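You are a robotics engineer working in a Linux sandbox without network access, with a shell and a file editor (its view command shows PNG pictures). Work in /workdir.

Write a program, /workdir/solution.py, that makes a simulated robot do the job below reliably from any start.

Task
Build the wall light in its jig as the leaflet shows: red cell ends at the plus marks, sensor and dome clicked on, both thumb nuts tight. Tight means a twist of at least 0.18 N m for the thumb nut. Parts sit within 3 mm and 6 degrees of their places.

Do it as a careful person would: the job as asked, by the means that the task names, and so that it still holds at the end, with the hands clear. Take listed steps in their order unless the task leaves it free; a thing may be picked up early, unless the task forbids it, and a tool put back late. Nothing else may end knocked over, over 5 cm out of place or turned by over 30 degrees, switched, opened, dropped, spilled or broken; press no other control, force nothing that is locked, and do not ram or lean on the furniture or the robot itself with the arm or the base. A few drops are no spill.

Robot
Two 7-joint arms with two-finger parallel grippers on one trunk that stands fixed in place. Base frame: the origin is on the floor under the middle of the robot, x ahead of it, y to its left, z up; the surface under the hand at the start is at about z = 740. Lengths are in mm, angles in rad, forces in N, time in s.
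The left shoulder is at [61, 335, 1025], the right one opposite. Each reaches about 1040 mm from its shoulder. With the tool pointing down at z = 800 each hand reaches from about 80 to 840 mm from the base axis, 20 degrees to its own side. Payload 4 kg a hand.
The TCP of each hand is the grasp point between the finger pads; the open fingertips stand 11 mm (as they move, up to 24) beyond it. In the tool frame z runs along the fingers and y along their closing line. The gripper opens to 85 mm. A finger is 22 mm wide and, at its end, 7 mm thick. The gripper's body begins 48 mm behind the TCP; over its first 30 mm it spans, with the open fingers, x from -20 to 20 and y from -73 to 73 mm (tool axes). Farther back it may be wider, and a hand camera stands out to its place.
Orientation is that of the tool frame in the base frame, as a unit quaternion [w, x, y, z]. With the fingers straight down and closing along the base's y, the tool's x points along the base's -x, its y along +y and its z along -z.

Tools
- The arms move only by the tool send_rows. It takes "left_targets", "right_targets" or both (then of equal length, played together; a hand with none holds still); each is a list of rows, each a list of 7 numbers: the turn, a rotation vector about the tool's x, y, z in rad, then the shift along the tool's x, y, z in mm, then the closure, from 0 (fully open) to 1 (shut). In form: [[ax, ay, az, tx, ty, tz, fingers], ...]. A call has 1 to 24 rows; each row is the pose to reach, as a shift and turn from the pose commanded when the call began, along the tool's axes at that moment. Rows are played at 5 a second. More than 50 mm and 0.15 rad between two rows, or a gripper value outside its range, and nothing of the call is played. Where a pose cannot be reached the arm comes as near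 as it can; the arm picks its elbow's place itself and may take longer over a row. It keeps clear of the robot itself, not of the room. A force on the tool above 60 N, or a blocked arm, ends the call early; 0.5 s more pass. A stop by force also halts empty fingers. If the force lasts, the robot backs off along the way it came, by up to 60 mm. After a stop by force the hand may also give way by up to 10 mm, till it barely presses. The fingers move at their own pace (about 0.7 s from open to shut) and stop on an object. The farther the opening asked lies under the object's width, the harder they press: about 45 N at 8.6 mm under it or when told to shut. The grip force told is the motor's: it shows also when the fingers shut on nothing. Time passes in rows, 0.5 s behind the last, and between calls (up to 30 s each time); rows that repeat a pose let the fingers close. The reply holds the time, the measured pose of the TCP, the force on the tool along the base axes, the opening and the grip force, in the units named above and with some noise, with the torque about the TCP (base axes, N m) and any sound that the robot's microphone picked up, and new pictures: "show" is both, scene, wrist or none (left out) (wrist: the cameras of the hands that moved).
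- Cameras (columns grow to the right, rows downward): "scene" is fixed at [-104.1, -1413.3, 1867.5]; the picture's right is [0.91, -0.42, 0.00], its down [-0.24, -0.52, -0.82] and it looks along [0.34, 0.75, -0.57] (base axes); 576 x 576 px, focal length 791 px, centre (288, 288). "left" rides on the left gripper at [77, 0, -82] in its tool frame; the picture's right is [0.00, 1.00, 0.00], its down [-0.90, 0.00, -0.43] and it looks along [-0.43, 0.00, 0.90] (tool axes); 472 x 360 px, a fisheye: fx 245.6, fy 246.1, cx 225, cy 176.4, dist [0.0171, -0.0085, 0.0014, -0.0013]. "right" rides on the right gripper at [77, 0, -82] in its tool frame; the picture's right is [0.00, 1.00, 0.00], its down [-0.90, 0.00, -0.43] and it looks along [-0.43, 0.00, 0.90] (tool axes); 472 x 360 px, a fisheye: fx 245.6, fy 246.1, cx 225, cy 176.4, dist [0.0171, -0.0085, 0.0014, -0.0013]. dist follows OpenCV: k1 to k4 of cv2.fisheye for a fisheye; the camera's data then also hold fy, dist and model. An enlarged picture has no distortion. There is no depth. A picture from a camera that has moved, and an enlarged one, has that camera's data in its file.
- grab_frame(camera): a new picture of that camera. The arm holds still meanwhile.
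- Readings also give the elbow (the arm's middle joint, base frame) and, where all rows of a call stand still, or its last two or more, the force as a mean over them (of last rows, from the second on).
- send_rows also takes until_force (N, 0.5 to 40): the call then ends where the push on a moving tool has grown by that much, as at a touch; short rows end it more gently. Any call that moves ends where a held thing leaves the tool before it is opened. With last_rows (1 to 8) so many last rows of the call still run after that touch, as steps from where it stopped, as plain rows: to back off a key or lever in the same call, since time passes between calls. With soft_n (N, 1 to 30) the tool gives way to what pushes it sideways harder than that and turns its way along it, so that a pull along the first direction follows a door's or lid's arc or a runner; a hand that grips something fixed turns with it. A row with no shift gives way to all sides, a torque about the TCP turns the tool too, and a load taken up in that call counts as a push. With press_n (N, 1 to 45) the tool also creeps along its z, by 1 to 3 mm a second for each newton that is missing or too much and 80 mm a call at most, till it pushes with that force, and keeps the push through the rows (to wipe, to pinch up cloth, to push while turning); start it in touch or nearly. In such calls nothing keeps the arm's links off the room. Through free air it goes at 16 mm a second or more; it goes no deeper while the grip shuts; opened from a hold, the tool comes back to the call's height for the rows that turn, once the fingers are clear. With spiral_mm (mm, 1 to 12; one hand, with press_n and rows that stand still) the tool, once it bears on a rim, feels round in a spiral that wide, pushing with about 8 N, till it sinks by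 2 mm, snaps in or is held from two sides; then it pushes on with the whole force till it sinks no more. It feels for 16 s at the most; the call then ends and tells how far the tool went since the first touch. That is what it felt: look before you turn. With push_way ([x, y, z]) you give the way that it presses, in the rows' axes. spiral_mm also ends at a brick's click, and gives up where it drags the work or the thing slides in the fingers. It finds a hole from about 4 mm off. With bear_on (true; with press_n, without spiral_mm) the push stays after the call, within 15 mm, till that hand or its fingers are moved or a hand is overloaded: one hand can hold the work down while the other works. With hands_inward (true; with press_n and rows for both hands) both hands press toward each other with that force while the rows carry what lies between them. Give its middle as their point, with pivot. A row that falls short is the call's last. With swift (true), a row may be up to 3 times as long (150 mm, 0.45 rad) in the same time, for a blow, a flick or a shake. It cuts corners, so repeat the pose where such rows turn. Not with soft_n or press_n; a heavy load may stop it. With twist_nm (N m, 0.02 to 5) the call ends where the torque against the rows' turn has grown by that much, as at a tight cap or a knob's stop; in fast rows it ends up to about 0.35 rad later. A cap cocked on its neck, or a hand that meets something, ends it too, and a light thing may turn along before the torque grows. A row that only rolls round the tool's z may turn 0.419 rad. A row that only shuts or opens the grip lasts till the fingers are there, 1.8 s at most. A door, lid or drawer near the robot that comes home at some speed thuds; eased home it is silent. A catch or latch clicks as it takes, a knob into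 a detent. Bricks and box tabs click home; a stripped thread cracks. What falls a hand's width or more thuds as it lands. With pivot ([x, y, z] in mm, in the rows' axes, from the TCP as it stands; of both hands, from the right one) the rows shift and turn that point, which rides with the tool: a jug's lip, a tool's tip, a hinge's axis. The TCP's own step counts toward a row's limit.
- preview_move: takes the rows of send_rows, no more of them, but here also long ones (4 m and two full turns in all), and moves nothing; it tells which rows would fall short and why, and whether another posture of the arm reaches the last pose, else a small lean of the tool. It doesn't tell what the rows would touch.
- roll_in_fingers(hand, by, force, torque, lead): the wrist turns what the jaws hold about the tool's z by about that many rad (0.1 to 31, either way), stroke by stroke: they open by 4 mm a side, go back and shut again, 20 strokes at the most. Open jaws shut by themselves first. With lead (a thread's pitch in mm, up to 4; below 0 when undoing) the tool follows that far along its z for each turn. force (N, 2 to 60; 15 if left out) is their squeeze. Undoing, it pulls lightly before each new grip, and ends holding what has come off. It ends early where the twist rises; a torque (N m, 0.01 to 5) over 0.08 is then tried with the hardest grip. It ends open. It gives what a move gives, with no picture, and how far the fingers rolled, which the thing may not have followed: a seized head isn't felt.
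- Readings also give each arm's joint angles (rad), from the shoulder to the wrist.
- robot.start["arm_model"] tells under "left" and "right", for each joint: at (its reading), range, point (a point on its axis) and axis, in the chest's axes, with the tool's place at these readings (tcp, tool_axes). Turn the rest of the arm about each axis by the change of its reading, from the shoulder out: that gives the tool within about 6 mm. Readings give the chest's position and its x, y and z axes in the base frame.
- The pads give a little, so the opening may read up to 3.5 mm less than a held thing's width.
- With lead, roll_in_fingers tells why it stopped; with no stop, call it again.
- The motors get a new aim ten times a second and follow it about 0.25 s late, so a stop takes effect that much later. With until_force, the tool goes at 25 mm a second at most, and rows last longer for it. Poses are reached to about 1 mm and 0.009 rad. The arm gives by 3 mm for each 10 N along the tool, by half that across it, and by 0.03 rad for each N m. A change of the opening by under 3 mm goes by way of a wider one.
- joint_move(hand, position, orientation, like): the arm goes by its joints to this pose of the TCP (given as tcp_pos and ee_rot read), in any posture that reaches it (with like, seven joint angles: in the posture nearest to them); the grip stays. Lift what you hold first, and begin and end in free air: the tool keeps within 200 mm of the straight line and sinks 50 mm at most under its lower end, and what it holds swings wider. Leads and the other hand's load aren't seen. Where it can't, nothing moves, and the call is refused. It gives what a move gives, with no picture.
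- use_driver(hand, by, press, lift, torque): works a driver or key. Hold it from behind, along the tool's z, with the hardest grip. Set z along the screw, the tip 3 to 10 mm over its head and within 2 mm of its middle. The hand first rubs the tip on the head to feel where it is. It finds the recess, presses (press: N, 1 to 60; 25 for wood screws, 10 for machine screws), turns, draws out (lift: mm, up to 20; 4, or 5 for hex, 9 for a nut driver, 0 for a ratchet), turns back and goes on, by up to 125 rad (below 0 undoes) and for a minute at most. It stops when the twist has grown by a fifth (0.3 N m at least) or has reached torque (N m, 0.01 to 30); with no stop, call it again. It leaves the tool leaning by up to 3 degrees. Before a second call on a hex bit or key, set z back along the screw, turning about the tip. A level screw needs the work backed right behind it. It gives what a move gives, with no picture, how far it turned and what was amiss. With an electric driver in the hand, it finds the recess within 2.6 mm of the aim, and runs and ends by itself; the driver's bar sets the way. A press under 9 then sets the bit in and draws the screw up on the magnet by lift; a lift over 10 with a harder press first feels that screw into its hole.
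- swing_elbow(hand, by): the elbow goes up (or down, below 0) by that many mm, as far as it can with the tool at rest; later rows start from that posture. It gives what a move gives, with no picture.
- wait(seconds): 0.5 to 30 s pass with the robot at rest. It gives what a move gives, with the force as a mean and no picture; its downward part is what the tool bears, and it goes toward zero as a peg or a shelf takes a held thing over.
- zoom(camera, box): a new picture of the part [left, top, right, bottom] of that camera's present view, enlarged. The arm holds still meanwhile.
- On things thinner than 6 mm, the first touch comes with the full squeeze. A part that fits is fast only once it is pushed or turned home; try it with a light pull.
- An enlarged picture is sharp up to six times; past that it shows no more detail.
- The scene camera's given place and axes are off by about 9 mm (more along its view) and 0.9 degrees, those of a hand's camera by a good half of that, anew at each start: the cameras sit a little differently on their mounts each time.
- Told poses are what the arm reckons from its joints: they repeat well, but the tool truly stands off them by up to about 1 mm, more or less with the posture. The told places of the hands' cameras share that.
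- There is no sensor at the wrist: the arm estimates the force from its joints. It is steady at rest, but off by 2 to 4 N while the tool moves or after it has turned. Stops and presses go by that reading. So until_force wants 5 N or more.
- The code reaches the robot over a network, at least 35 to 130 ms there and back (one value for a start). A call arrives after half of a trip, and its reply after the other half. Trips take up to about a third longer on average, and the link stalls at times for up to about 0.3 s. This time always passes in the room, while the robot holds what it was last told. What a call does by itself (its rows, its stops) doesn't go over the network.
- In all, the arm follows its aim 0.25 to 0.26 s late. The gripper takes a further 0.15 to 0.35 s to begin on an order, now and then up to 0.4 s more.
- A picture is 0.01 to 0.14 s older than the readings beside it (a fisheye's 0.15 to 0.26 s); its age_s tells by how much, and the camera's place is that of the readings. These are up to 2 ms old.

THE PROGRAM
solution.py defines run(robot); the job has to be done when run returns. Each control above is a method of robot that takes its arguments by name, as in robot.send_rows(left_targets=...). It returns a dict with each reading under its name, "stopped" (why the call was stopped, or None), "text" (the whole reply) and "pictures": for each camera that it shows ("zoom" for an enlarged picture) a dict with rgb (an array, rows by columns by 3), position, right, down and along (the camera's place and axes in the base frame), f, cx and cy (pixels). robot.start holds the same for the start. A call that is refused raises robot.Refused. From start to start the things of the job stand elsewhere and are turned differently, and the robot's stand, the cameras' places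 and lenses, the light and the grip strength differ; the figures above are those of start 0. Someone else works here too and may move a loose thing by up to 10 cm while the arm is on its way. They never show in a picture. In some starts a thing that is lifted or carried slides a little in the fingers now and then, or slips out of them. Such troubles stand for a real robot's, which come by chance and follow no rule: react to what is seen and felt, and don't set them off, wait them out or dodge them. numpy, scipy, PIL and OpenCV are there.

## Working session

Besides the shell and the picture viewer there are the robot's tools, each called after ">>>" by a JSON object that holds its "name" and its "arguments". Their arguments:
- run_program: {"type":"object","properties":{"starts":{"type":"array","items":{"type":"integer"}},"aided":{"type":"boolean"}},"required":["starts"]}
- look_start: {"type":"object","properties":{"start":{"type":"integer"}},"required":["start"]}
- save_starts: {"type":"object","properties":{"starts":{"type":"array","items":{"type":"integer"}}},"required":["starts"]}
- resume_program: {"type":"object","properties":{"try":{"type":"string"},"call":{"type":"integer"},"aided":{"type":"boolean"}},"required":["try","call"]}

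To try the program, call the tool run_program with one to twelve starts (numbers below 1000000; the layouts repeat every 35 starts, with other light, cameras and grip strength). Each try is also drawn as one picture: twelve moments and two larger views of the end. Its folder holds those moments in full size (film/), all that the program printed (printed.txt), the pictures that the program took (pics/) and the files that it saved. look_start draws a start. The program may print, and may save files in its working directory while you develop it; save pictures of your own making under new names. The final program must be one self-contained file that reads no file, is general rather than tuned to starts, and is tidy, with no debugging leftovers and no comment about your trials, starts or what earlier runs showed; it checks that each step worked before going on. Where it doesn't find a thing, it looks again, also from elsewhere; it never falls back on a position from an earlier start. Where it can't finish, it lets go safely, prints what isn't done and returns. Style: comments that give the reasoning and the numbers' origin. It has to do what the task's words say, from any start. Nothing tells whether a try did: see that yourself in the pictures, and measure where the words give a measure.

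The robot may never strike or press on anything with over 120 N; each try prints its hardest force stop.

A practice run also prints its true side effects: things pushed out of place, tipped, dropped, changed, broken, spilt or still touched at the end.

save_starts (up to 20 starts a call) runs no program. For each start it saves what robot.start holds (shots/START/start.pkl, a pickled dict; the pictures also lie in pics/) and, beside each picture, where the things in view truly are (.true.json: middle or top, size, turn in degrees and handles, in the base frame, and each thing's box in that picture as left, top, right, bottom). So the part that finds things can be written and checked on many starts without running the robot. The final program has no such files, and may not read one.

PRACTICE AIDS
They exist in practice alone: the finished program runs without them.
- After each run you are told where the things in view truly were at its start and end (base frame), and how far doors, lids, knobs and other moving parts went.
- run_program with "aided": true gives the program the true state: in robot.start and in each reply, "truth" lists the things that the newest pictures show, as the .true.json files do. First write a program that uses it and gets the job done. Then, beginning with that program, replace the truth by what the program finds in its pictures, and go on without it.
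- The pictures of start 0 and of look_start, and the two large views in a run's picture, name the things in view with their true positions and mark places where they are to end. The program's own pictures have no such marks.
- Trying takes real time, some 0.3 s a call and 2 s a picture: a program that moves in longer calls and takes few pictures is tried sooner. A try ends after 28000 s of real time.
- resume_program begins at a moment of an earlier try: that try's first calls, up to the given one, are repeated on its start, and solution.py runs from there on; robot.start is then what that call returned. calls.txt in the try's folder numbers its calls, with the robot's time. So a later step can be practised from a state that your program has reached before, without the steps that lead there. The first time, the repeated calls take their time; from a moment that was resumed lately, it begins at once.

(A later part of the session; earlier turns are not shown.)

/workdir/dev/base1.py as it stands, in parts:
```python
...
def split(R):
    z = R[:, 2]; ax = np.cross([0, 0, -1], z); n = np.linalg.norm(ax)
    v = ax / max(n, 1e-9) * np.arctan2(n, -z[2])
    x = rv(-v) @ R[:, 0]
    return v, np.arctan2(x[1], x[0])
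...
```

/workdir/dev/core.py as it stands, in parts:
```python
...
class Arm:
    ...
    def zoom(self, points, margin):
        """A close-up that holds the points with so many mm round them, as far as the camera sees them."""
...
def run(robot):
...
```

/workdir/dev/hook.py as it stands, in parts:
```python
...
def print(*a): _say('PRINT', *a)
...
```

>>> {"name": "run_program", "arguments": {"starts": [159,160,161,162,163,164,165,166,167,168,169,170]}}

```text
start 159: the program ran to its end; ended at 923 s after 317 calls; force stops 0; side effects: none; picture: runs/055_start159/film.png
truly, at the start (base frame, mm): back case middle [694.0, 248.0, 771.0], turned -87.0 degrees; light hood middle [696.0, -73.0, 761.0], turned -88.0 degrees; lamp strip middle [765.0, 190.0, 755.0], turned -90.0 degrees; lithium cell middle [664.0, 536.0, 749.0], turned 6.0 degrees; lithium cell middle [699.0, 455.0, 749.0], turned -151.0 degrees; lithium cell middle [625.0, 344.0, 751.0], turned -22.0 degrees; driver board middle [849.0, 473.0, 749.0], turned 177.0 degrees; reflector cup middle [507.0, -291.0, 748.0], turned 56.0 degrees; reflector cup middle [558.0, -122.0, 748.0], turned -115.0 degrees; reflector cup middle [686.0, -392.0, 748.0], turned 103.0 degrees; reflector cup middle [341.0, -85.0, 748.0], turned -131.0 degrees; reflector cup middle [886.0, -188.0, 748.0], turned -165.0 degrees; reflector cup middle [561.0, -360.0, 748.0], turned -40.0 degrees; triple lens middle [593.0, -219.0, 745.0], turned 99.0 degrees; triple lens middle [802.0, -169.0, 745.0], turned -108.0 degrees; sensor block middle [486.0, 293.0, 749.0], turned 38.0 degrees
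truly, at the end (base frame, mm): back case middle [583.0, 90.0, 777.0], turned -90.0 degrees; light hood middle [583.0, 90.0, 779.0], turned -90.0 degrees; lamp strip middle [582.0, 90.0, 774.0], turned -90.0 degrees; lithium cell middle [582.0, 173.0, 759.0], turned -89.0 degrees; lithium cell middle [583.0, 103.0, 759.0], turned -90.0 degrees; lithium cell middle [583.0, 35.0, 759.0], turned -90.0 degrees; driver board middle [584.0, -15.0, 759.0], turned 90.0 degrees; triple lens middle [583.0, 155.0, 786.0], turned 90.0 degrees; triple lens middle [583.0, 25.0, 786.0], turned -90.0 degrees; sensor block middle [582.0, 90.0, 782.0], turned 0.0 degrees; sensor dome middle [583.0, 90.0, 805.0], turned 134.0 degrees; thumb nut middle [583.0, -37.0, 803.0], turned 32.0 degrees; thumb nut middle [582.0, 217.0, 803.0], turned -29.0 degrees; lower shell middle [563.0, -591.0, 751.0], turned -90.0 degrees; plug block middle [643.0, -520.0, 750.0], turned -90.0 degrees; torch battery middle [648.0, -590.0, 752.0], turned -90.0 degrees
Trying again: the driver board is not where it was seen.
The wall light is built.

start 160: the program ran to its end; ended at 1018 s after 383 calls; force stops 0; side effects: none; picture: runs/055_start160/film.png
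truly, at the start (base frame, mm): back case middle [644.0, 221.0, 771.0], turned -88.0 degrees; light hood middle [633.0, -115.0, 761.0], turned -91.0 degrees; lamp strip middle [715.0, 140.0, 755.0], turned -90.0 degrees; lithium cell middle [622.0, 447.0, 749.0], turned -60.0 degrees; lithium cell middle [508.0, 314.0, 753.0], turned 0.0 degrees; lithium cell middle [517.0, 221.0, 749.0], turned 166.0 degrees; driver board middle [716.0, 423.0, 749.0], turned -7.0 degrees; reflector cup middle [364.0, -259.0, 748.0], turned 161.0 degrees; reflector cup middle [455.0, -279.0, 748.0], turned 91.0 degrees; reflector cup middle [395.0, -140.0, 748.0], turned -173.0 degrees; reflector cup middle [587.0, -443.0, 748.0], turned 161.0 degrees; reflector cup middle [429.0, 8.0, 748.0], turned 141.0 degrees; reflector cup middle [356.0, -192.0, 748.0], turned -78.0 degrees; triple lens middle [847.0, -250.0, 745.0], turned 64.0 degrees; triple lens middle [470.0, -209.0, 745.0], turned 10.0 degrees; sensor block middle [388.0, 347.0, 749.0], turned -152.0 degrees
truly, at the end (base frame, mm): back case middle [533.0, 40.0, 777.0], turned -90.0 degrees; light hood middle [533.0, 40.0, 779.0], turned -90.0 degrees; lamp strip middle [533.0, 39.0, 774.0], turned -90.0 degrees; reflector cup middle [533.0, 104.0, 781.0], turned -140.0 degrees; reflector cup middle [534.0, -57.0, 781.0], turned 122.0 degrees; reflector cup middle [534.0, -26.0, 781.0], turned -142.0 degrees; reflector cup middle [533.0, 73.0, 781.0], turned 81.0 degrees; reflector cup middle [533.0, 135.0, 781.0], turned -61.0 degrees; triple lens middle [533.0, 104.0, 786.0], turned 90.0 degrees; triple lens middle [534.0, -26.0, 786.0], turned 91.0 degrees; sensor block middle [533.0, 39.0, 782.0], turned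 -180.0 degrees; thumb nut middle [532.0, 167.0, 803.0], turned -1.0 degrees; thumb nut middle [533.0, -87.0, 803.0], turned 111.0 degrees; plug block middle [593.0, -570.0, 750.0], turned -90.0 degrees; lower shell middle [513.0, -641.0, 751.0], turned -90.0 degrees; torch battery middle [598.0, -640.0, 752.0], turned -90.0 degrees
Trying again: the lamp strip left the fingers on the way.
Trying again: the sensor left the fingers on the way.
The wall light is built.

start 161: the program ran to its end; ended at 850 s after 279 calls; force stops 0; side effects: none; picture: runs/055_start161/film.png
truly, at the start (base frame, mm): back case middle [635.0, 282.0, 771.0], turned -94.0 degrees; light hood middle [630.0, -65.0, 761.0], turned -89.0 degrees; lamp strip middle [715.0, 190.0, 755.0], turned -90.0 degrees; lithium cell middle [387.0, 374.0, 749.0], turned -51.0 degrees; lithium cell middle [550.0, 286.0, 749.0], turned -126.0 degrees; lithium cell middle [400.0, 138.0, 749.0], turned -69.0 degrees; driver board middle [754.0, 381.0, 749.0], turned 125.0 degrees; reflector cup middle [692.0, -282.0, 748.0], turned -168.0 degrees; reflector cup middle [400.0, -77.0, 748.0], turned 107.0 degrees; reflector cup middle [471.0, -140.0, 748.0], turned -60.0 degrees; reflector cup middle [342.0, 55.0, 748.0], turned -5.0 degrees; reflector cup middle [432.0, -233.0, 748.0], turned -42.0 degrees; reflector cup middle [619.0, -396.0, 748.0], turned 152.0 degrees; triple lens middle [711.0, -14.0, 745.0], turned -119.0 degrees; triple lens middle [803.0, -165.0, 745.0], turned -19.0 degrees; sensor block middle [336.0, 295.0, 749.0], turned 107.0 degrees
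truly, at the end (base frame, mm): back case middle [533.0, 90.0, 777.0], turned -90.0 degrees; light hood middle [533.0, 90.0, 779.0], turned -90.0 degrees; lamp strip middle [533.0, 90.0, 774.0], turned -90.0 degrees; lithium cell middle [533.0, 104.0, 759.0], turned -90.0 degrees; lithium cell middle [533.0, 173.0, 759.0], turned -90.0 degrees; reflector cup middle [533.0, -6.0, 781.0], turned -14.0 degrees; reflector cup middle [533.0, 124.0, 781.0], turned -66.0 degrees; reflector cup middle [533.0, 186.0, 781.0], turned -41.0 degrees; triple lens middle [534.0, 25.0, 786.0], turned -90.0 degrees; triple lens middle [534.0, 155.0, 786.0], turned 90.0 degrees; sensor dome middle [533.0, 90.0, 805.0], turned -1.0 degrees; thumb nut middle [534.0, 217.0, 803.0], turned -30.0 degrees; thumb nut middle [533.0, -37.0, 803.0], turned 27.0 degrees; lower shell middle [513.0, -591.0, 751.0], turned -90.0 degrees; plug block middle [593.0, -520.0, 750.0], turned -90.0 degrees; torch battery middle [598.0, -590.0, 752.0], turned -90.0 degrees
Trying again: the driver board is not where it was seen.
The wall light is built.

start 162: the program ran to its end; ended at 819 s after 266 calls; force stops 0; side effects: none; picture: runs/055_start162/film.png
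truly, at the start (base frame, mm): back case middle [639.0, 186.0, 771.0], turned -90.0 degrees; light hood middle [609.0, -136.0, 761.0], turned 89.0 degrees; lamp strip middle [715.0, 140.0, 755.0], turned -90.0 degrees; lithium cell middle [550.0, 422.0, 749.0], turned -24.0 degrees; lithium cell middle [508.0, 314.0, 753.0], turned 0.0 degrees; lithium cell middle [283.0, 228.0, 749.0], turned -73.0 degrees; driver board middle [671.0, 449.0, 749.0], turned 24.0 degrees; reflector cup middle [429.0, 21.0, 748.0], turned 71.0 degrees; reflector cup middle [478.0, -289.0, 748.0], turned -43.0 degrees; reflector cup middle [364.0, -48.0, 748.0], turned -58.0 degrees; reflector cup middle [401.0, -115.0, 748.0], turned -40.0 degrees; reflector cup middle [540.0, -184.0, 748.0], turned 105.0 degrees; reflector cup middle [736.0, -349.0, 748.0], turned -172.0 degrees; triple lens middle [690.0, -154.0, 745.0], turned -70.0 degrees; triple lens middle [551.0, -456.0, 745.0], turned 162.0 degrees; sensor block middle [583.0, 274.0, 749.0], turned 74.0 degrees
truly, at the end (base frame, mm): back case middle [533.0, 41.0, 777.0], turned -90.0 degrees; light hood middle [533.0, 41.0, 779.0], turned 90.0 degrees; lamp strip middle [533.0, 41.0, 774.0], turned -90.0 degrees; lithium cell middle [534.0, -14.0, 759.0], turned -90.0 degrees; lithium cell middle [533.0, 55.0, 759.0], turned -90.0 degrees; lithium cell middle [533.0, 124.0, 759.0], turned -90.0 degrees; driver board middle [534.0, -64.0, 759.0], turned 90.0 degrees; reflector cup middle [532.0, 137.0, 781.0], turned 71.0 degrees; triple lens middle [532.0, 106.0, 786.0], turned -90.0 degrees; triple lens middle [533.0, -24.0, 786.0], turned 90.0 degrees; sensor dome middle [533.0, 41.0, 805.0], turned -49.0 degrees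; thumb nut middle [533.0, 168.0, 803.0], turned 45.0 degrees; plug block middle [593.0, -570.0, 750.0], turned -90.0 degrees; lower shell middle [513.0, -641.0, 751.0], turned -90.0 degrees; torch battery middle [598.0, -640.0, 752.0], turned -90.0 degrees
The wall light is built.

start 163: the program ran to its end; ended at 862 s after 285 calls; force stops 0; side effects: none; picture: runs/055_start163/film.png
truly, at the start (base frame, mm): back case middle [642.0, 281.0, 771.0], turned -92.0 degrees; light hood middle [631.0, -20.0, 761.0], turned -91.0 degrees; lamp strip middle [715.0, 240.0, 755.0], turned -90.0 degrees; lithium cell middle [503.0, 504.0, 752.0], turned -75.0 degrees; lithium cell middle [458.0, 384.0, 752.0], turned -164.0 degrees; lithium cell middle [330.0, 199.0, 749.0], turned 165.0 degrees; driver board middle [574.0, 329.0, 749.0], turned -155.0 degrees; reflector cup middle [426.0, 141.0, 748.0], turned -103.0 degrees; reflector cup middle [665.0, -213.0, 748.0], turned -112.0 degrees; reflector cup middle [566.0, -175.0, 748.0], turned -162.0 degrees; reflector cup middle [475.0, -70.0, 748.0], turned -179.0 degrees; reflector cup middle [462.0, -217.0, 748.0], turned -91.0 degrees; reflector cup middle [316.0, -117.0, 748.0], turned 57.0 degrees; triple lens middle [412.0, -17.0, 745.0], turned -103.0 degrees; triple lens middle [818.0, -161.0, 745.0], turned 92.0 degrees; sensor block middle [362.0, 449.0, 749.0], turned -66.0 degrees
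truly, at the end (base frame, mm): back case middle [533.0, 140.0, 777.0], turned -90.0 degrees; light hood middle [533.0, 141.0, 779.0], turned -90.0 degrees; lamp strip middle [533.0, 141.0, 774.0], turned -90.0 degrees; reflector cup middle [533.0, 45.0, 781.0], turned -102.0 degrees; triple lens middle [532.0, 76.0, 786.0], turned -90.0 degrees; triple lens middle [534.0, 206.0, 786.0], turned 90.0 degrees; sensor dome middle [533.0, 141.0, 805.0], turned 170.0 degrees; thumb nut middle [532.0, 13.0, 803.0], turned 99.0 degrees; thumb nut middle [533.0, 267.0, 803.0], turned 19.0 degrees; lower shell middle [513.0, -541.0, 751.0], turned -90.0 degrees; plug block middle [593.0, -470.0, 750.0], turned -90.0 degrees; torch battery middle [598.0, -540.0, 752.0], turned -90.0 degrees; lamp board middle [653.0, -720.0, 758.0], turned -90.0 degrees
The wall light is built.

start 164: the program ran to its end; ended at 888 s after 309 calls; force stops 0; side effects: none; picture: runs/055_start164/film.png
truly, at the start (base frame, mm): back case middle [637.0, 134.0, 771.0], turned -86.0 degrees; light hood middle [627.0, -189.0, 761.0], turned -88.0 degrees; lamp strip middle [715.0, 40.0, 755.0], turned -90.0 degrees; lithium cell middle [508.0, 262.0, 753.0], turned 0.0 degrees; lithium cell middle [349.0, 224.0, 749.0], turned 82.0 degrees; lithium cell middle [440.0, 33.0, 749.0], turned -115.0 degrees; driver board middle [624.0, 361.0, 749.0], turned -52.0 degrees; reflector cup middle [393.0, -404.0, 748.0], turned 90.0 degrees; reflector cup middle [439.0, -54.0, 748.0], turned -70.0 degrees; reflector cup middle [421.0, -220.0, 748.0], turned -13.0 degrees; reflector cup middle [453.0, -358.0, 748.0], turned 178.0 degrees; reflector cup middle [651.0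, -471.0, 748.0], turned -79.0 degrees; reflector cup middle [422.0, -160.0, 748.0], turned 52.0 degrees; triple lens middle [704.0, -250.0, 745.0], turned -93.0 degrees; triple lens middle [807.0, -357.0, 745.0], turned -131.0 degrees; sensor block middle [427.0, 277.0, 749.0], turned -99.0 degrees
truly, at the end (base frame, mm): back case middle [533.0, -60.0, 777.0], turned -90.0 degrees; light hood middle [533.0, -59.0, 779.0], turned -90.0 degrees; lamp strip middle [533.0, -59.0, 774.0], turned -90.0 degrees; lithium cell middle [533.0, -47.0, 759.0], turned -90.0 degrees; lithium cell middle [533.0, 23.0, 759.0], turned -90.0 degrees; lithium cell middle [533.0, -115.0, 759.0], turned -90.0 degrees; reflector cup middle [533.0, -124.0, 781.0], turned -39.0 degrees; reflector cup middle [533.0, 6.0, 781.0], turned -13.0 degrees; reflector cup middle [533.0, -93.0, 781.0], turned 55.0 degrees; triple lens middle [533.0, -124.0, 786.0], turned -90.0 degrees; triple lens middle [533.0, 6.0, 786.0], turned -90.0 degrees; sensor dome middle [533.0, -59.0, 805.0], turned 42.0 degrees; thumb nut middle [532.0, 67.0, 803.0], turned -44.0 degrees; thumb nut middle [533.0, -187.0, 803.0], turned 43.0 degrees; plug block middle [593.0, -670.0, 750.0], turned -90.0 degrees; lower shell middle [513.0, -741.0, 751.0], turned -90.0 degrees
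Trying again: the fingers closed to 18 mm where the reflector cup was.
Trying again: the reflector cup left the fingers on the way.
The wall light is built.

start 165: the program ran to its end; ended at 842 s after 281 calls; force stops 0; side effects: none; picture: runs/055_start165/film.png
truly, at the start (base frame, mm): back case middle [635.0, 169.0, 771.0], turned -94.0 degrees; light hood middle [636.0, -155.0, 761.0], turned -90.0 degrees; lamp strip middle [715.0, 90.0, 755.0], turned -90.0 degrees; lithium cell middle [455.0, 355.0, 751.0], turned 130.0 degrees; lithium cell middle [508.0, 264.0, 753.0], turned 0.0 degrees; lithium cell middle [362.0, 234.0, 749.0], turned -45.0 degrees; driver board middle [403.0, 113.0, 749.0], turned 145.0 degrees; reflector cup middle [349.0, -423.0, 748.0], turned -38.0 degrees; reflector cup middle [516.0, -408.0, 748.0], turned 108.0 degrees; reflector cup middle [413.0, -54.0, 748.0], turned -147.0 degrees; reflector cup middle [467.0, -52.0, 748.0], turned -169.0 degrees; reflector cup middle [373.0, -156.0, 748.0], turned 92.0 degrees; reflector cup middle [451.0, -208.0, 748.0], turned -140.0 degrees; triple lens middle [710.0, -175.0, 745.0], turned -76.0 degrees; triple lens middle [533.0, -329.0, 745.0], turned -176.0 degrees; sensor block middle [388.0, 291.0, 749.0], turned 180.0 degrees
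truly, at the end (base frame, mm): back case middle [532.0, -10.0, 777.0], turned -90.0 degrees; light hood middle [533.0, -10.0, 779.0], turned -90.0 degrees; lamp strip middle [532.0, -10.0, 774.0], turned -90.0 degrees; lithium cell middle [533.0, 3.0, 759.0], turned -90.0 degrees; lithium cell middle [532.0, -65.0, 759.0], turned -90.0 degrees; lithium cell middle [532.0, 73.0, 759.0], turned -90.0 degrees; triple lens middle [534.0, -74.0, 786.0], turned -90.0 degrees; sensor block middle [532.0, -10.0, 782.0], turned -179.0 degrees; thumb nut middle [533.0, -137.0, 803.0], turned 171.0 degrees; plug block middle [593.0, -620.0, 750.0], turned -90.0 degrees; lower shell middle [513.0, -691.0, 751.0], turned -90.0 degrees; torch battery middle [598.0, -690.0, 752.0], turned -90.0 degrees
The wall light is built.

start 166: the program ran to its end; ended at 963 s after 332 calls; force stops 0; side effects: none; picture: runs/055_start166/film.png
truly, at the start (base frame, mm): back case middle [677.0, 307.0, 771.0], turned -82.0 degrees; light hood middle [693.0, -31.0, 761.0], turned -93.0 degrees; lamp strip middle [765.0, 240.0, 755.0], turned -90.0 degrees; lithium cell middle [619.0, 540.0, 749.0], turned 12.0 degrees; lithium cell middle [558.0, 414.0, 753.0], turned 0.0 degrees; lithium cell middle [558.0, 366.0, 753.0], turned 0.0 degrees; driver board middle [862.0, 423.0, 749.0], turned -98.0 degrees; reflector cup middle [447.0, 19.0, 748.0], turned 39.0 degrees; reflector cup middle [710.0, -297.0, 748.0], turned -151.0 degrees; reflector cup middle [624.0, -121.0, 748.0], turned 24.0 degrees; reflector cup middle [404.0, -38.0, 748.0], turned 107.0 degrees; reflector cup middle [347.0, -75.0, 748.0], turned 51.0 degrees; reflector cup middle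 [787.0, -109.0, 748.0], turned -165.0 degrees; triple lens middle [784.0, 37.0, 745.0], turned -81.0 degrees; triple lens middle [764.0, -300.0, 745.0], turned 91.0 degrees; sensor block middle [700.0, 638.0, 749.0], turned -56.0 degrees
truly, at the end (base frame, mm): back case middle [582.0, 140.0, 777.0], turned -90.0 degrees; light hood middle [583.0, 140.0, 779.0], turned -90.0 degrees; lamp strip middle [582.0, 140.0, 774.0], turned -90.0 degrees; lithium cell middle [582.0, 84.0, 759.0], turned -90.0 degrees; lithium cell middle [582.0, 222.0, 759.0], turned -90.0 degrees; lithium cell middle [583.0, 153.0, 759.0], turned -90.0 degrees; driver board middle [582.0, 35.0, 759.0], turned -90.0 degrees; triple lens middle [582.0, 75.0, 786.0], turned -90.0 degrees; triple lens middle [583.0, 205.0, 786.0], turned 90.0 degrees; sensor dome middle [583.0, 140.0, 805.0], turned 63.0 degrees; thumb nut middle [583.0, 13.0, 803.0], turned 178.0 degrees; thumb nut middle [582.0, 267.0, 803.0], turned 122.0 degrees; lower shell middle [563.0, -541.0, 751.0], turned -90.0 degrees; plug block middle [643.0, -470.0, 750.0], turned -90.0 degrees; torch battery middle [648.0, -540.0, 752.0], turned -90.0 degrees
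Trying again: the driver board is not where it was seen.
Trying again: the reflector cup left the fingers on the way.
The wall light is built.

start 167: the program ran to its end; ended at 825 s after 278 calls; force stops 0; side effects: none; picture: runs/055_start167/film.png
truly, at the start (base frame, mm): back case middle [633.0, 216.0, 771.0], turned -92.0 degrees; light hood middle [635.0, -134.0, 761.0], turned -90.0 degrees; lamp strip middle [715.0, 140.0, 755.0], turned -90.0 degrees; lithium cell middle [364.0, 417.0, 749.0], turned 153.0 degrees; lithium cell middle [508.0, 314.0, 753.0], turned 0.0 degrees; lithium cell middle [508.0, 266.0, 753.0], turned 0.0 degrees; driver board middle [553.0, 502.0, 749.0], turned 104.0 degrees; reflector cup middle [366.0, -83.0, 748.0], turned 176.0 degrees; reflector cup middle [432.0, -100.0, 748.0], turned -2.0 degrees; reflector cup middle [689.0, -434.0, 748.0], turned -131.0 degrees; reflector cup middle [455.0, -184.0, 748.0], turned -54.0 degrees; reflector cup middle [745.0, -88.0, 748.0], turned 92.0 degrees; reflector cup middle [530.0, -207.0, 748.0], turned -134.0 degrees; triple lens middle [438.0, 88.0, 745.0], turned 174.0 degrees; triple lens middle [819.0, -278.0, 745.0], turned 77.0 degrees; sensor block middle [710.0, 361.0, 749.0], turned 26.0 degrees
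truly, at the end (base frame, mm): back case middle [533.0, 41.0, 777.0], turned -90.0 degrees; light hood middle [533.0, 41.0, 779.0], turned -90.0 degrees; lamp strip middle [533.0, 41.0, 774.0], turned -90.0 degrees; lithium cell middle [533.0, 124.0, 759.0], turned -90.0 degrees; lithium cell middle [533.0, 55.0, 759.0], turned -90.0 degrees; reflector cup middle [534.0, 106.0, 781.0], turned 176.0 degrees; reflector cup middle [534.0, 137.0, 781.0], turned 151.0 degrees; triple lens middle [534.0, -24.0, 786.0], turned 90.0 degrees; sensor block middle [533.0, 41.0, 782.0], turned 0.0 degrees; thumb nut middle [534.0, 168.0, 803.0], turned 71.0 degrees; thumb nut middle [532.0, -86.0, 803.0], turned -111.0 degrees; plug block middle [593.0, -570.0, 750.0], turned -90.0 degrees; lower shell middle [513.0, -641.0, 751.0], turned -90.0 degrees; torch battery middle [598.0, -640.0, 752.0], turned -90.0 degrees
The wall light is built.

start 168: the program ran to its end; ended at 876 s after 295 calls; force stops 0; side effects: none; picture: runs/055_start168/film.png
truly, at the start (base frame, mm): back case middle [677.0, 139.0, 771.0], turned -90.0 degrees; light hood middle [684.0, -170.0, 761.0], turned -91.0 degrees; lamp strip middle [765.0, 90.0, 755.0], turned -90.0 degrees; lithium cell middle [451.0, 339.0, 749.0], turned -15.0 degrees; lithium cell middle [389.0, 254.0, 749.0], turned -159.0 degrees; lithium cell middle [375.0, 114.0, 749.0], turned 123.0 degrees; driver board middle [606.0, 408.0, 749.0], turned -104.0 degrees; reflector cup middle [589.0, -277.0, 748.0], turned -155.0 degrees; reflector cup middle [737.0, -352.0, 748.0], turned -156.0 degrees; reflector cup middle [506.0, -107.0, 748.0], turned 23.0 degrees; reflector cup middle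 [571.0, -444.0, 748.0], turned -117.0 degrees; reflector cup middle [452.0, -282.0, 748.0], turned 114.0 degrees; reflector cup middle [393.0, -138.0, 748.0], turned -109.0 degrees; triple lens middle [484.0, 1.0, 745.0], turned -59.0 degrees; triple lens middle [634.0, -366.0, 745.0], turned 8.0 degrees; sensor block middle [742.0, 410.0, 749.0], turned 175.0 degrees
truly, at the end (base frame, mm): back case middle [583.0, -10.0, 777.0], turned -90.0 degrees; light hood middle [583.0, -9.0, 779.0], turned -90.0 degrees; lamp strip middle [583.0, -10.0, 774.0], turned -90.0 degrees; lithium cell middle [583.0, -65.0, 759.0], turned -90.0 degrees; lithium cell middle [582.0, 72.0, 759.0], turned -90.0 degrees; lithium cell middle [583.0, 3.0, 759.0], turned -90.0 degrees; driver board middle [583.0, -115.0, 759.0], turned -90.0 degrees; reflector cup middle [584.0, -107.0, 781.0], turned 69.0 degrees; triple lens middle [583.0, 54.0, 786.0], turned -90.0 degrees; triple lens middle [584.0, -75.0, 786.0], turned 90.0 degrees; sensor dome middle [583.0, -9.0, 805.0], turned 139.0 degrees; thumb nut middle [582.0, 117.0, 803.0], turned 117.0 degrees; thumb nut middle [583.0, -137.0, 803.0], turned -43.0 degrees; lower shell middle [563.0, -691.0, 751.0], turned -90.0 degrees; plug block middle [643.0, -620.0, 750.0], turned -90.0 degrees; torch battery middle [648.0, -690.0, 752.0], turned -90.0 degrees
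Trying again: the cell is not where it was seen.
The wall light is built.

start 169: the program ran to its end; ended at 916 s after 308 calls; force stops 0; side effects: none; picture: runs/055_start169/film.png
truly, at the start (base frame, mm): back case middle [700.0, 256.0, 771.0], turned -90.0 degrees; light hood middle [678.0, -96.0, 761.0], turned -90.0 degrees; lamp strip middle [765.0, 190.0, 755.0], turned -90.0 degrees; lithium cell middle [612.0, 433.0, 749.0], turned 88.0 degrees; lithium cell middle [558.0, 364.0, 753.0], turned 0.0 degrees; lithium cell middle [558.0, 316.0, 753.0], turned 0.0 degrees; driver board middle [441.0, 512.0, 749.0], turned -94.0 degrees; reflector cup middle [485.0, -284.0, 748.0], turned 53.0 degrees; reflector cup middle [492.0, 128.0, 748.0], turned 108.0 degrees; reflector cup middle [566.0, -112.0, 748.0], turned 94.0 degrees; reflector cup middle [475.0, -229.0, 748.0], turned -119.0 degrees; reflector cup middle [423.0, 61.0, 748.0], turned -111.0 degrees; reflector cup middle [368.0, -10.0, 748.0], turned 41.0 degrees; triple lens middle [767.0, -10.0, 745.0], turned -83.0 degrees; triple lens middle [379.0, -184.0, 745.0], turned -148.0 degrees; sensor block middle [640.0, 309.0, 749.0], turned -9.0 degrees
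truly, at the end (base frame, mm): back case middle [583.0, 90.0, 777.0], turned -90.0 degrees; light hood middle [583.0, 90.0, 779.0], turned -90.0 degrees; lamp strip middle [583.0, 90.0, 774.0], turned -90.0 degrees; lithium cell middle [583.0, 173.0, 759.0], turned -90.0 degrees; lithium cell middle [582.0, 104.0, 759.0], turned -90.0 degrees; reflector cup middle [583.0, 185.0, 781.0], turned 54.0 degrees; reflector cup middle [583.0, -7.0, 781.0], turned 107.0 degrees; reflector cup middle [583.0, 123.0, 781.0], turned 94.0 degrees; reflector cup middle [583.0, 55.0, 781.0], turned -60.0 degrees; reflector cup middle [583.0, 24.0, 781.0], turned -111.0 degrees; reflector cup middle [583.0, 154.0, 781.0], turned -19.0 degrees; triple lens middle [583.0, 154.0, 786.0], turned -89.0 degrees; triple lens middle [583.0, 24.0, 786.0], turned -90.0 degrees; sensor block middle [583.0, 90.0, 782.0], turned 0.0 degrees; thumb nut middle [582.0, -37.0, 803.0], turned -71.0 degrees; lower shell middle [563.0, -591.0, 751.0], turned -90.0 degrees
Trying again: the fingers closed to 10 mm where the cell was.
The wall light is built.

start 170: the program ran to its end; ended at 862 s after 284 calls; force stops 0; side effects: none; picture: runs/055_start170/film.png
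truly, at the start (base frame, mm): back case middle [646.0, 214.0, 771.0], turned -90.0 degrees; light hood middle [624.0, -102.0, 761.0], turned -89.0 degrees; lamp strip middle [715.0, 140.0, 755.0], turned -90.0 degrees; lithium cell middle [457.0, 428.0, 749.0], turned -141.0 degrees; lithium cell middle [393.0, 304.0, 749.0], turned 30.0 degrees; lithium cell middle [434.0, 143.0, 749.0], turned -40.0 degrees; driver board middle [670.0, 457.0, 749.0], turned -114.0 degrees; reflector cup middle [372.0, -313.0, 748.0], turned 115.0 degrees; reflector cup middle [411.0, -97.0, 748.0], turned -112.0 degrees; reflector cup middle [441.0, -332.0, 748.0], turned 32.0 degrees; reflector cup middle [569.0, -318.0, 748.0], turned 41.0 degrees; reflector cup middle [320.0, -148.0, 748.0], turned -78.0 degrees; reflector cup middle [469.0, -219.0, 748.0], turned -81.0 degrees; triple lens middle [435.0, 41.0, 745.0], turned 83.0 degrees; triple lens middle [820.0, -268.0, 745.0], turned 54.0 degrees; sensor block middle [794.0, 403.0, 749.0], turned -123.0 degrees
truly, at the end (base frame, mm): back case middle [533.0, 40.0, 777.0], turned -90.0 degrees; light hood middle [533.0, 40.0, 779.0], turned -90.0 degrees; lamp strip middle [532.0, 39.0, 774.0], turned -90.0 degrees; driver board middle [533.0, -66.0, 759.0], turned -90.0 degrees; reflector cup middle [533.0, -57.0, 781.0], turned 114.0 degrees; reflector cup middle [531.0, 135.0, 781.0], turned -89.0 degrees; reflector cup middle [533.0, 5.0, 781.0], turned 32.0 degrees; reflector cup middle [532.0, 73.0, 781.0], turned 42.0 degrees; reflector cup middle [533.0, -26.0, 781.0], turned -62.0 degrees; reflector cup middle [532.0, 104.0, 781.0], turned -20.0 degrees; triple lens middle [532.0, 104.0, 786.0], turned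 91.0 degrees; triple lens middle [533.0, -25.0, 786.0], turned 91.0 degrees; sensor block middle [532.0, 39.0, 782.0], turned -90.0 degrees; sensor dome middle [533.0, 40.0, 805.0], turned 53.0 degrees; thumb nut middle [532.0, 167.0, 803.0], turned -123.0 degrees; thumb nut middle [533.0, -87.0, 803.0], turned -122.0 degrees
Trying again: the reflector cup left the fingers on the way.
The wall light is built.
```

```bash
cd /workdir; ls runs/055_start160/film runs/055_start160; ls runs/055_start160/pics | tail -8; python -c "
from PIL import Image;import glob
for f in sorted(glob.glob('runs/055_start160/film/*'))[-4:]: print(f, Image.open(f).size if f.endswith('png') else '')"; grep -c roll_in runs/055_start1*/calls.txt
```

```text
runs/055_start160:
calls.txt
film
film.png
pics
printed.txt
solution.py

runs/055_start160/film:
00_0s.png
01_33s.png
02_71s.png
03_93s.png
04_120s.png
05_169s.png
06_246s.png
07_352s.png
08_439s.png
09_546s.png
10_936s.png
11_1018s.png
392_zoom.json
392_zoom.png
411_zoom.json
411_zoom.png
413_zoom.json
413_zoom.png
430_zoom.json
430_zoom.png
runs/055_start160/film/08_439s.png (640, 400)
runs/055_start160/film/09_546s.png (640, 400)
runs/055_start160/film/10_936s.png (640, 400)
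runs/055_start160/film/11_1018s.png (640, 400)
runs/055_start159/calls.txt:8
runs/055_start160/calls.txt:8
runs/055_start161/calls.txt:8
runs/055_start162/calls.txt:8
runs/055_start163/calls.txt:8
runs/055_start164/calls.txt:8
runs/055_start165/calls.txt:8
runs/055_start166/calls.txt:8
runs/055_start167/calls.txt:8
runs/055_start168/calls.txt:8
runs/055_start169/calls.txt:8
runs/055_start170/calls.txt:8
```

View /workdir/runs/055_start160/film.png

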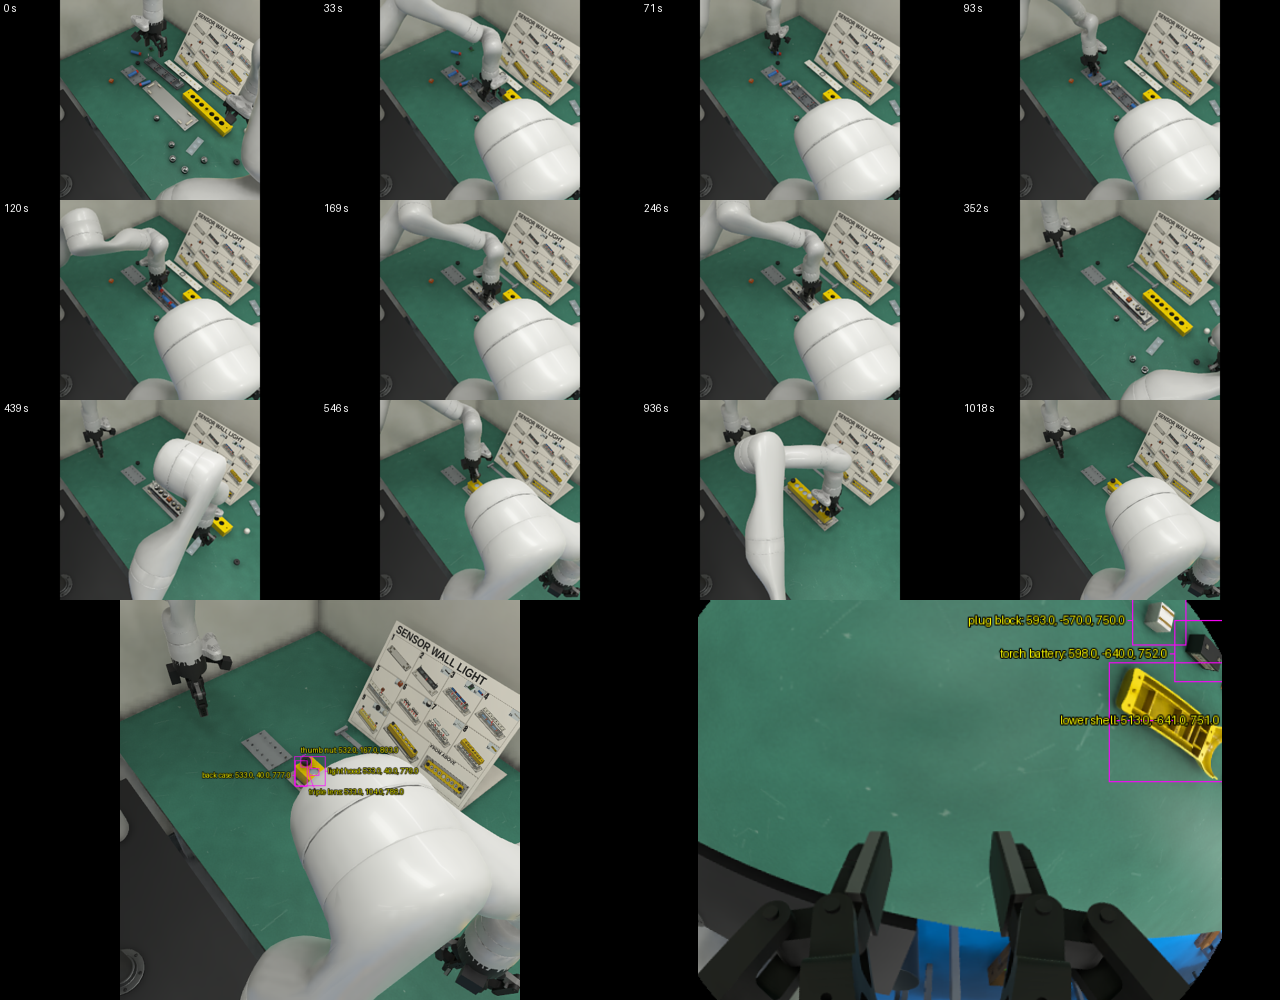

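```bash
cd /workdir; cat runs/055_start160/pics/430_zoom.json; ls runs/055_start160/pics | wc -l; cat > dev/t61.py <<'E'
"""Last close-ups of dome and nuts in each try of a run."""
import glob,json,sys,numpy as np
from PIL import Image,ImageDraw
runs=sorted(glob.glob(f'/workdir/runs/{sys.argv[1]}_start*'))
S=150
M=Image.new('RGB',(9*S,S*((len(runs)+2)//3)))
for i,r in enumerate(runs):
    Z=[]
    for f in sorted(glob.glob(r+'/pics/*zoom.json')):
        j=json.load(open(f)); p,a=np.array(j['position']),np.array(j['along'])
        im=Image.open(f[:-4]+'png'); w,h=im.size
        d=a+np.array(j['right'])*(w/2-j['cx'])/j['f']+np.array(j['down'])*(h/2-j['cy'])/j['f']
        Z.append((f,p+d*(803-p[2])/d[2]))
    n2=Z[-1]
    n1=[z for z in Z if abs(abs(z[1][1]-n2[1][1])-254)<12 and abs(z[1][0]-n2[1][0])<12][-1]
    mid=(n1[1]+n2[1])/2
    dm=[z for z in Z if np.linalg.norm(z[1]-mid)<12][-1]
    for k,z in enumerate((dm,n1,n2)):
        im=Image.open(z[0][:-4]+'png').convert('RGB').resize((S,S),Image.LANCZOS)
        ImageDraw.Draw(im).text((2,2),r.split('start')[1],fill=(255,0,0))
        M.paste(im,((i%3*3+k)*S,i//3*S))
M.save('/workdir/tmp/ends.png')
E
python dev/t61.py 055
```

```text
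{"position": [601.9, -117.0, 949.2], "right": [-0.3989, -0.917, 0.0091], "down": [-0.8281, 0.3645, 0.4259], "along": [-0.3938, 0.1624, -0.9047], "f": 1122.5, "cx": 274.7, "cy": 203.9, "age_s": 0.185}234Traceback (most recent call last):
  File "/workdir/dev/t61.py", line 15, in <module>
    n1=[z for z in Z if abs(abs(z[1][1]-n2[1][1])-254)<12 and abs(z[1][0]-n2[1][0])<12][-1]
       ~~~~~~~~~~~~~~~~~~~~~~~~~~~~~~~~~~~~~~~~~~~~~~~~~~~~~~~~~~~~~~~~~~~~~~~~~~~~~~~~^^^^
IndexError: list index out of range
```

View /workdir/tmp/ends.png

```text
The path /workdir/tmp/ends.png does not exist. Please provide a valid path.
```

```bash
cd /workdir; for r in runs/055_start*; do echo $r $(ls $r/pics/*.png | wc -l) $(grep -c -E "zoom|grab" $r/calls.txt) $(ls $r/pics | tail -1); done; sed -i 's/<12/<25/g' dev/t61.py; python dev/t61.py 055
```

```text
runs/055_start159 103 94 360_zoom.png
runs/055_start160 117 108 430_zoom.png
runs/055_start161 99 90 321_zoom.png
runs/055_start162 95 86 311_zoom.png
runs/055_start163 98 89 330_zoom.png
runs/055_start164 104 95 354_zoom.png
runs/055_start165 97 88 325_zoom.png
runs/055_start166 110 101 378_zoom.png
runs/055_start167 95 86 316_zoom.png
runs/055_start168 101 92 339_zoom.png
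runs/055_start169 103 94 353_zoom.png
runs/055_start170 100 91 327_zoom.png
```

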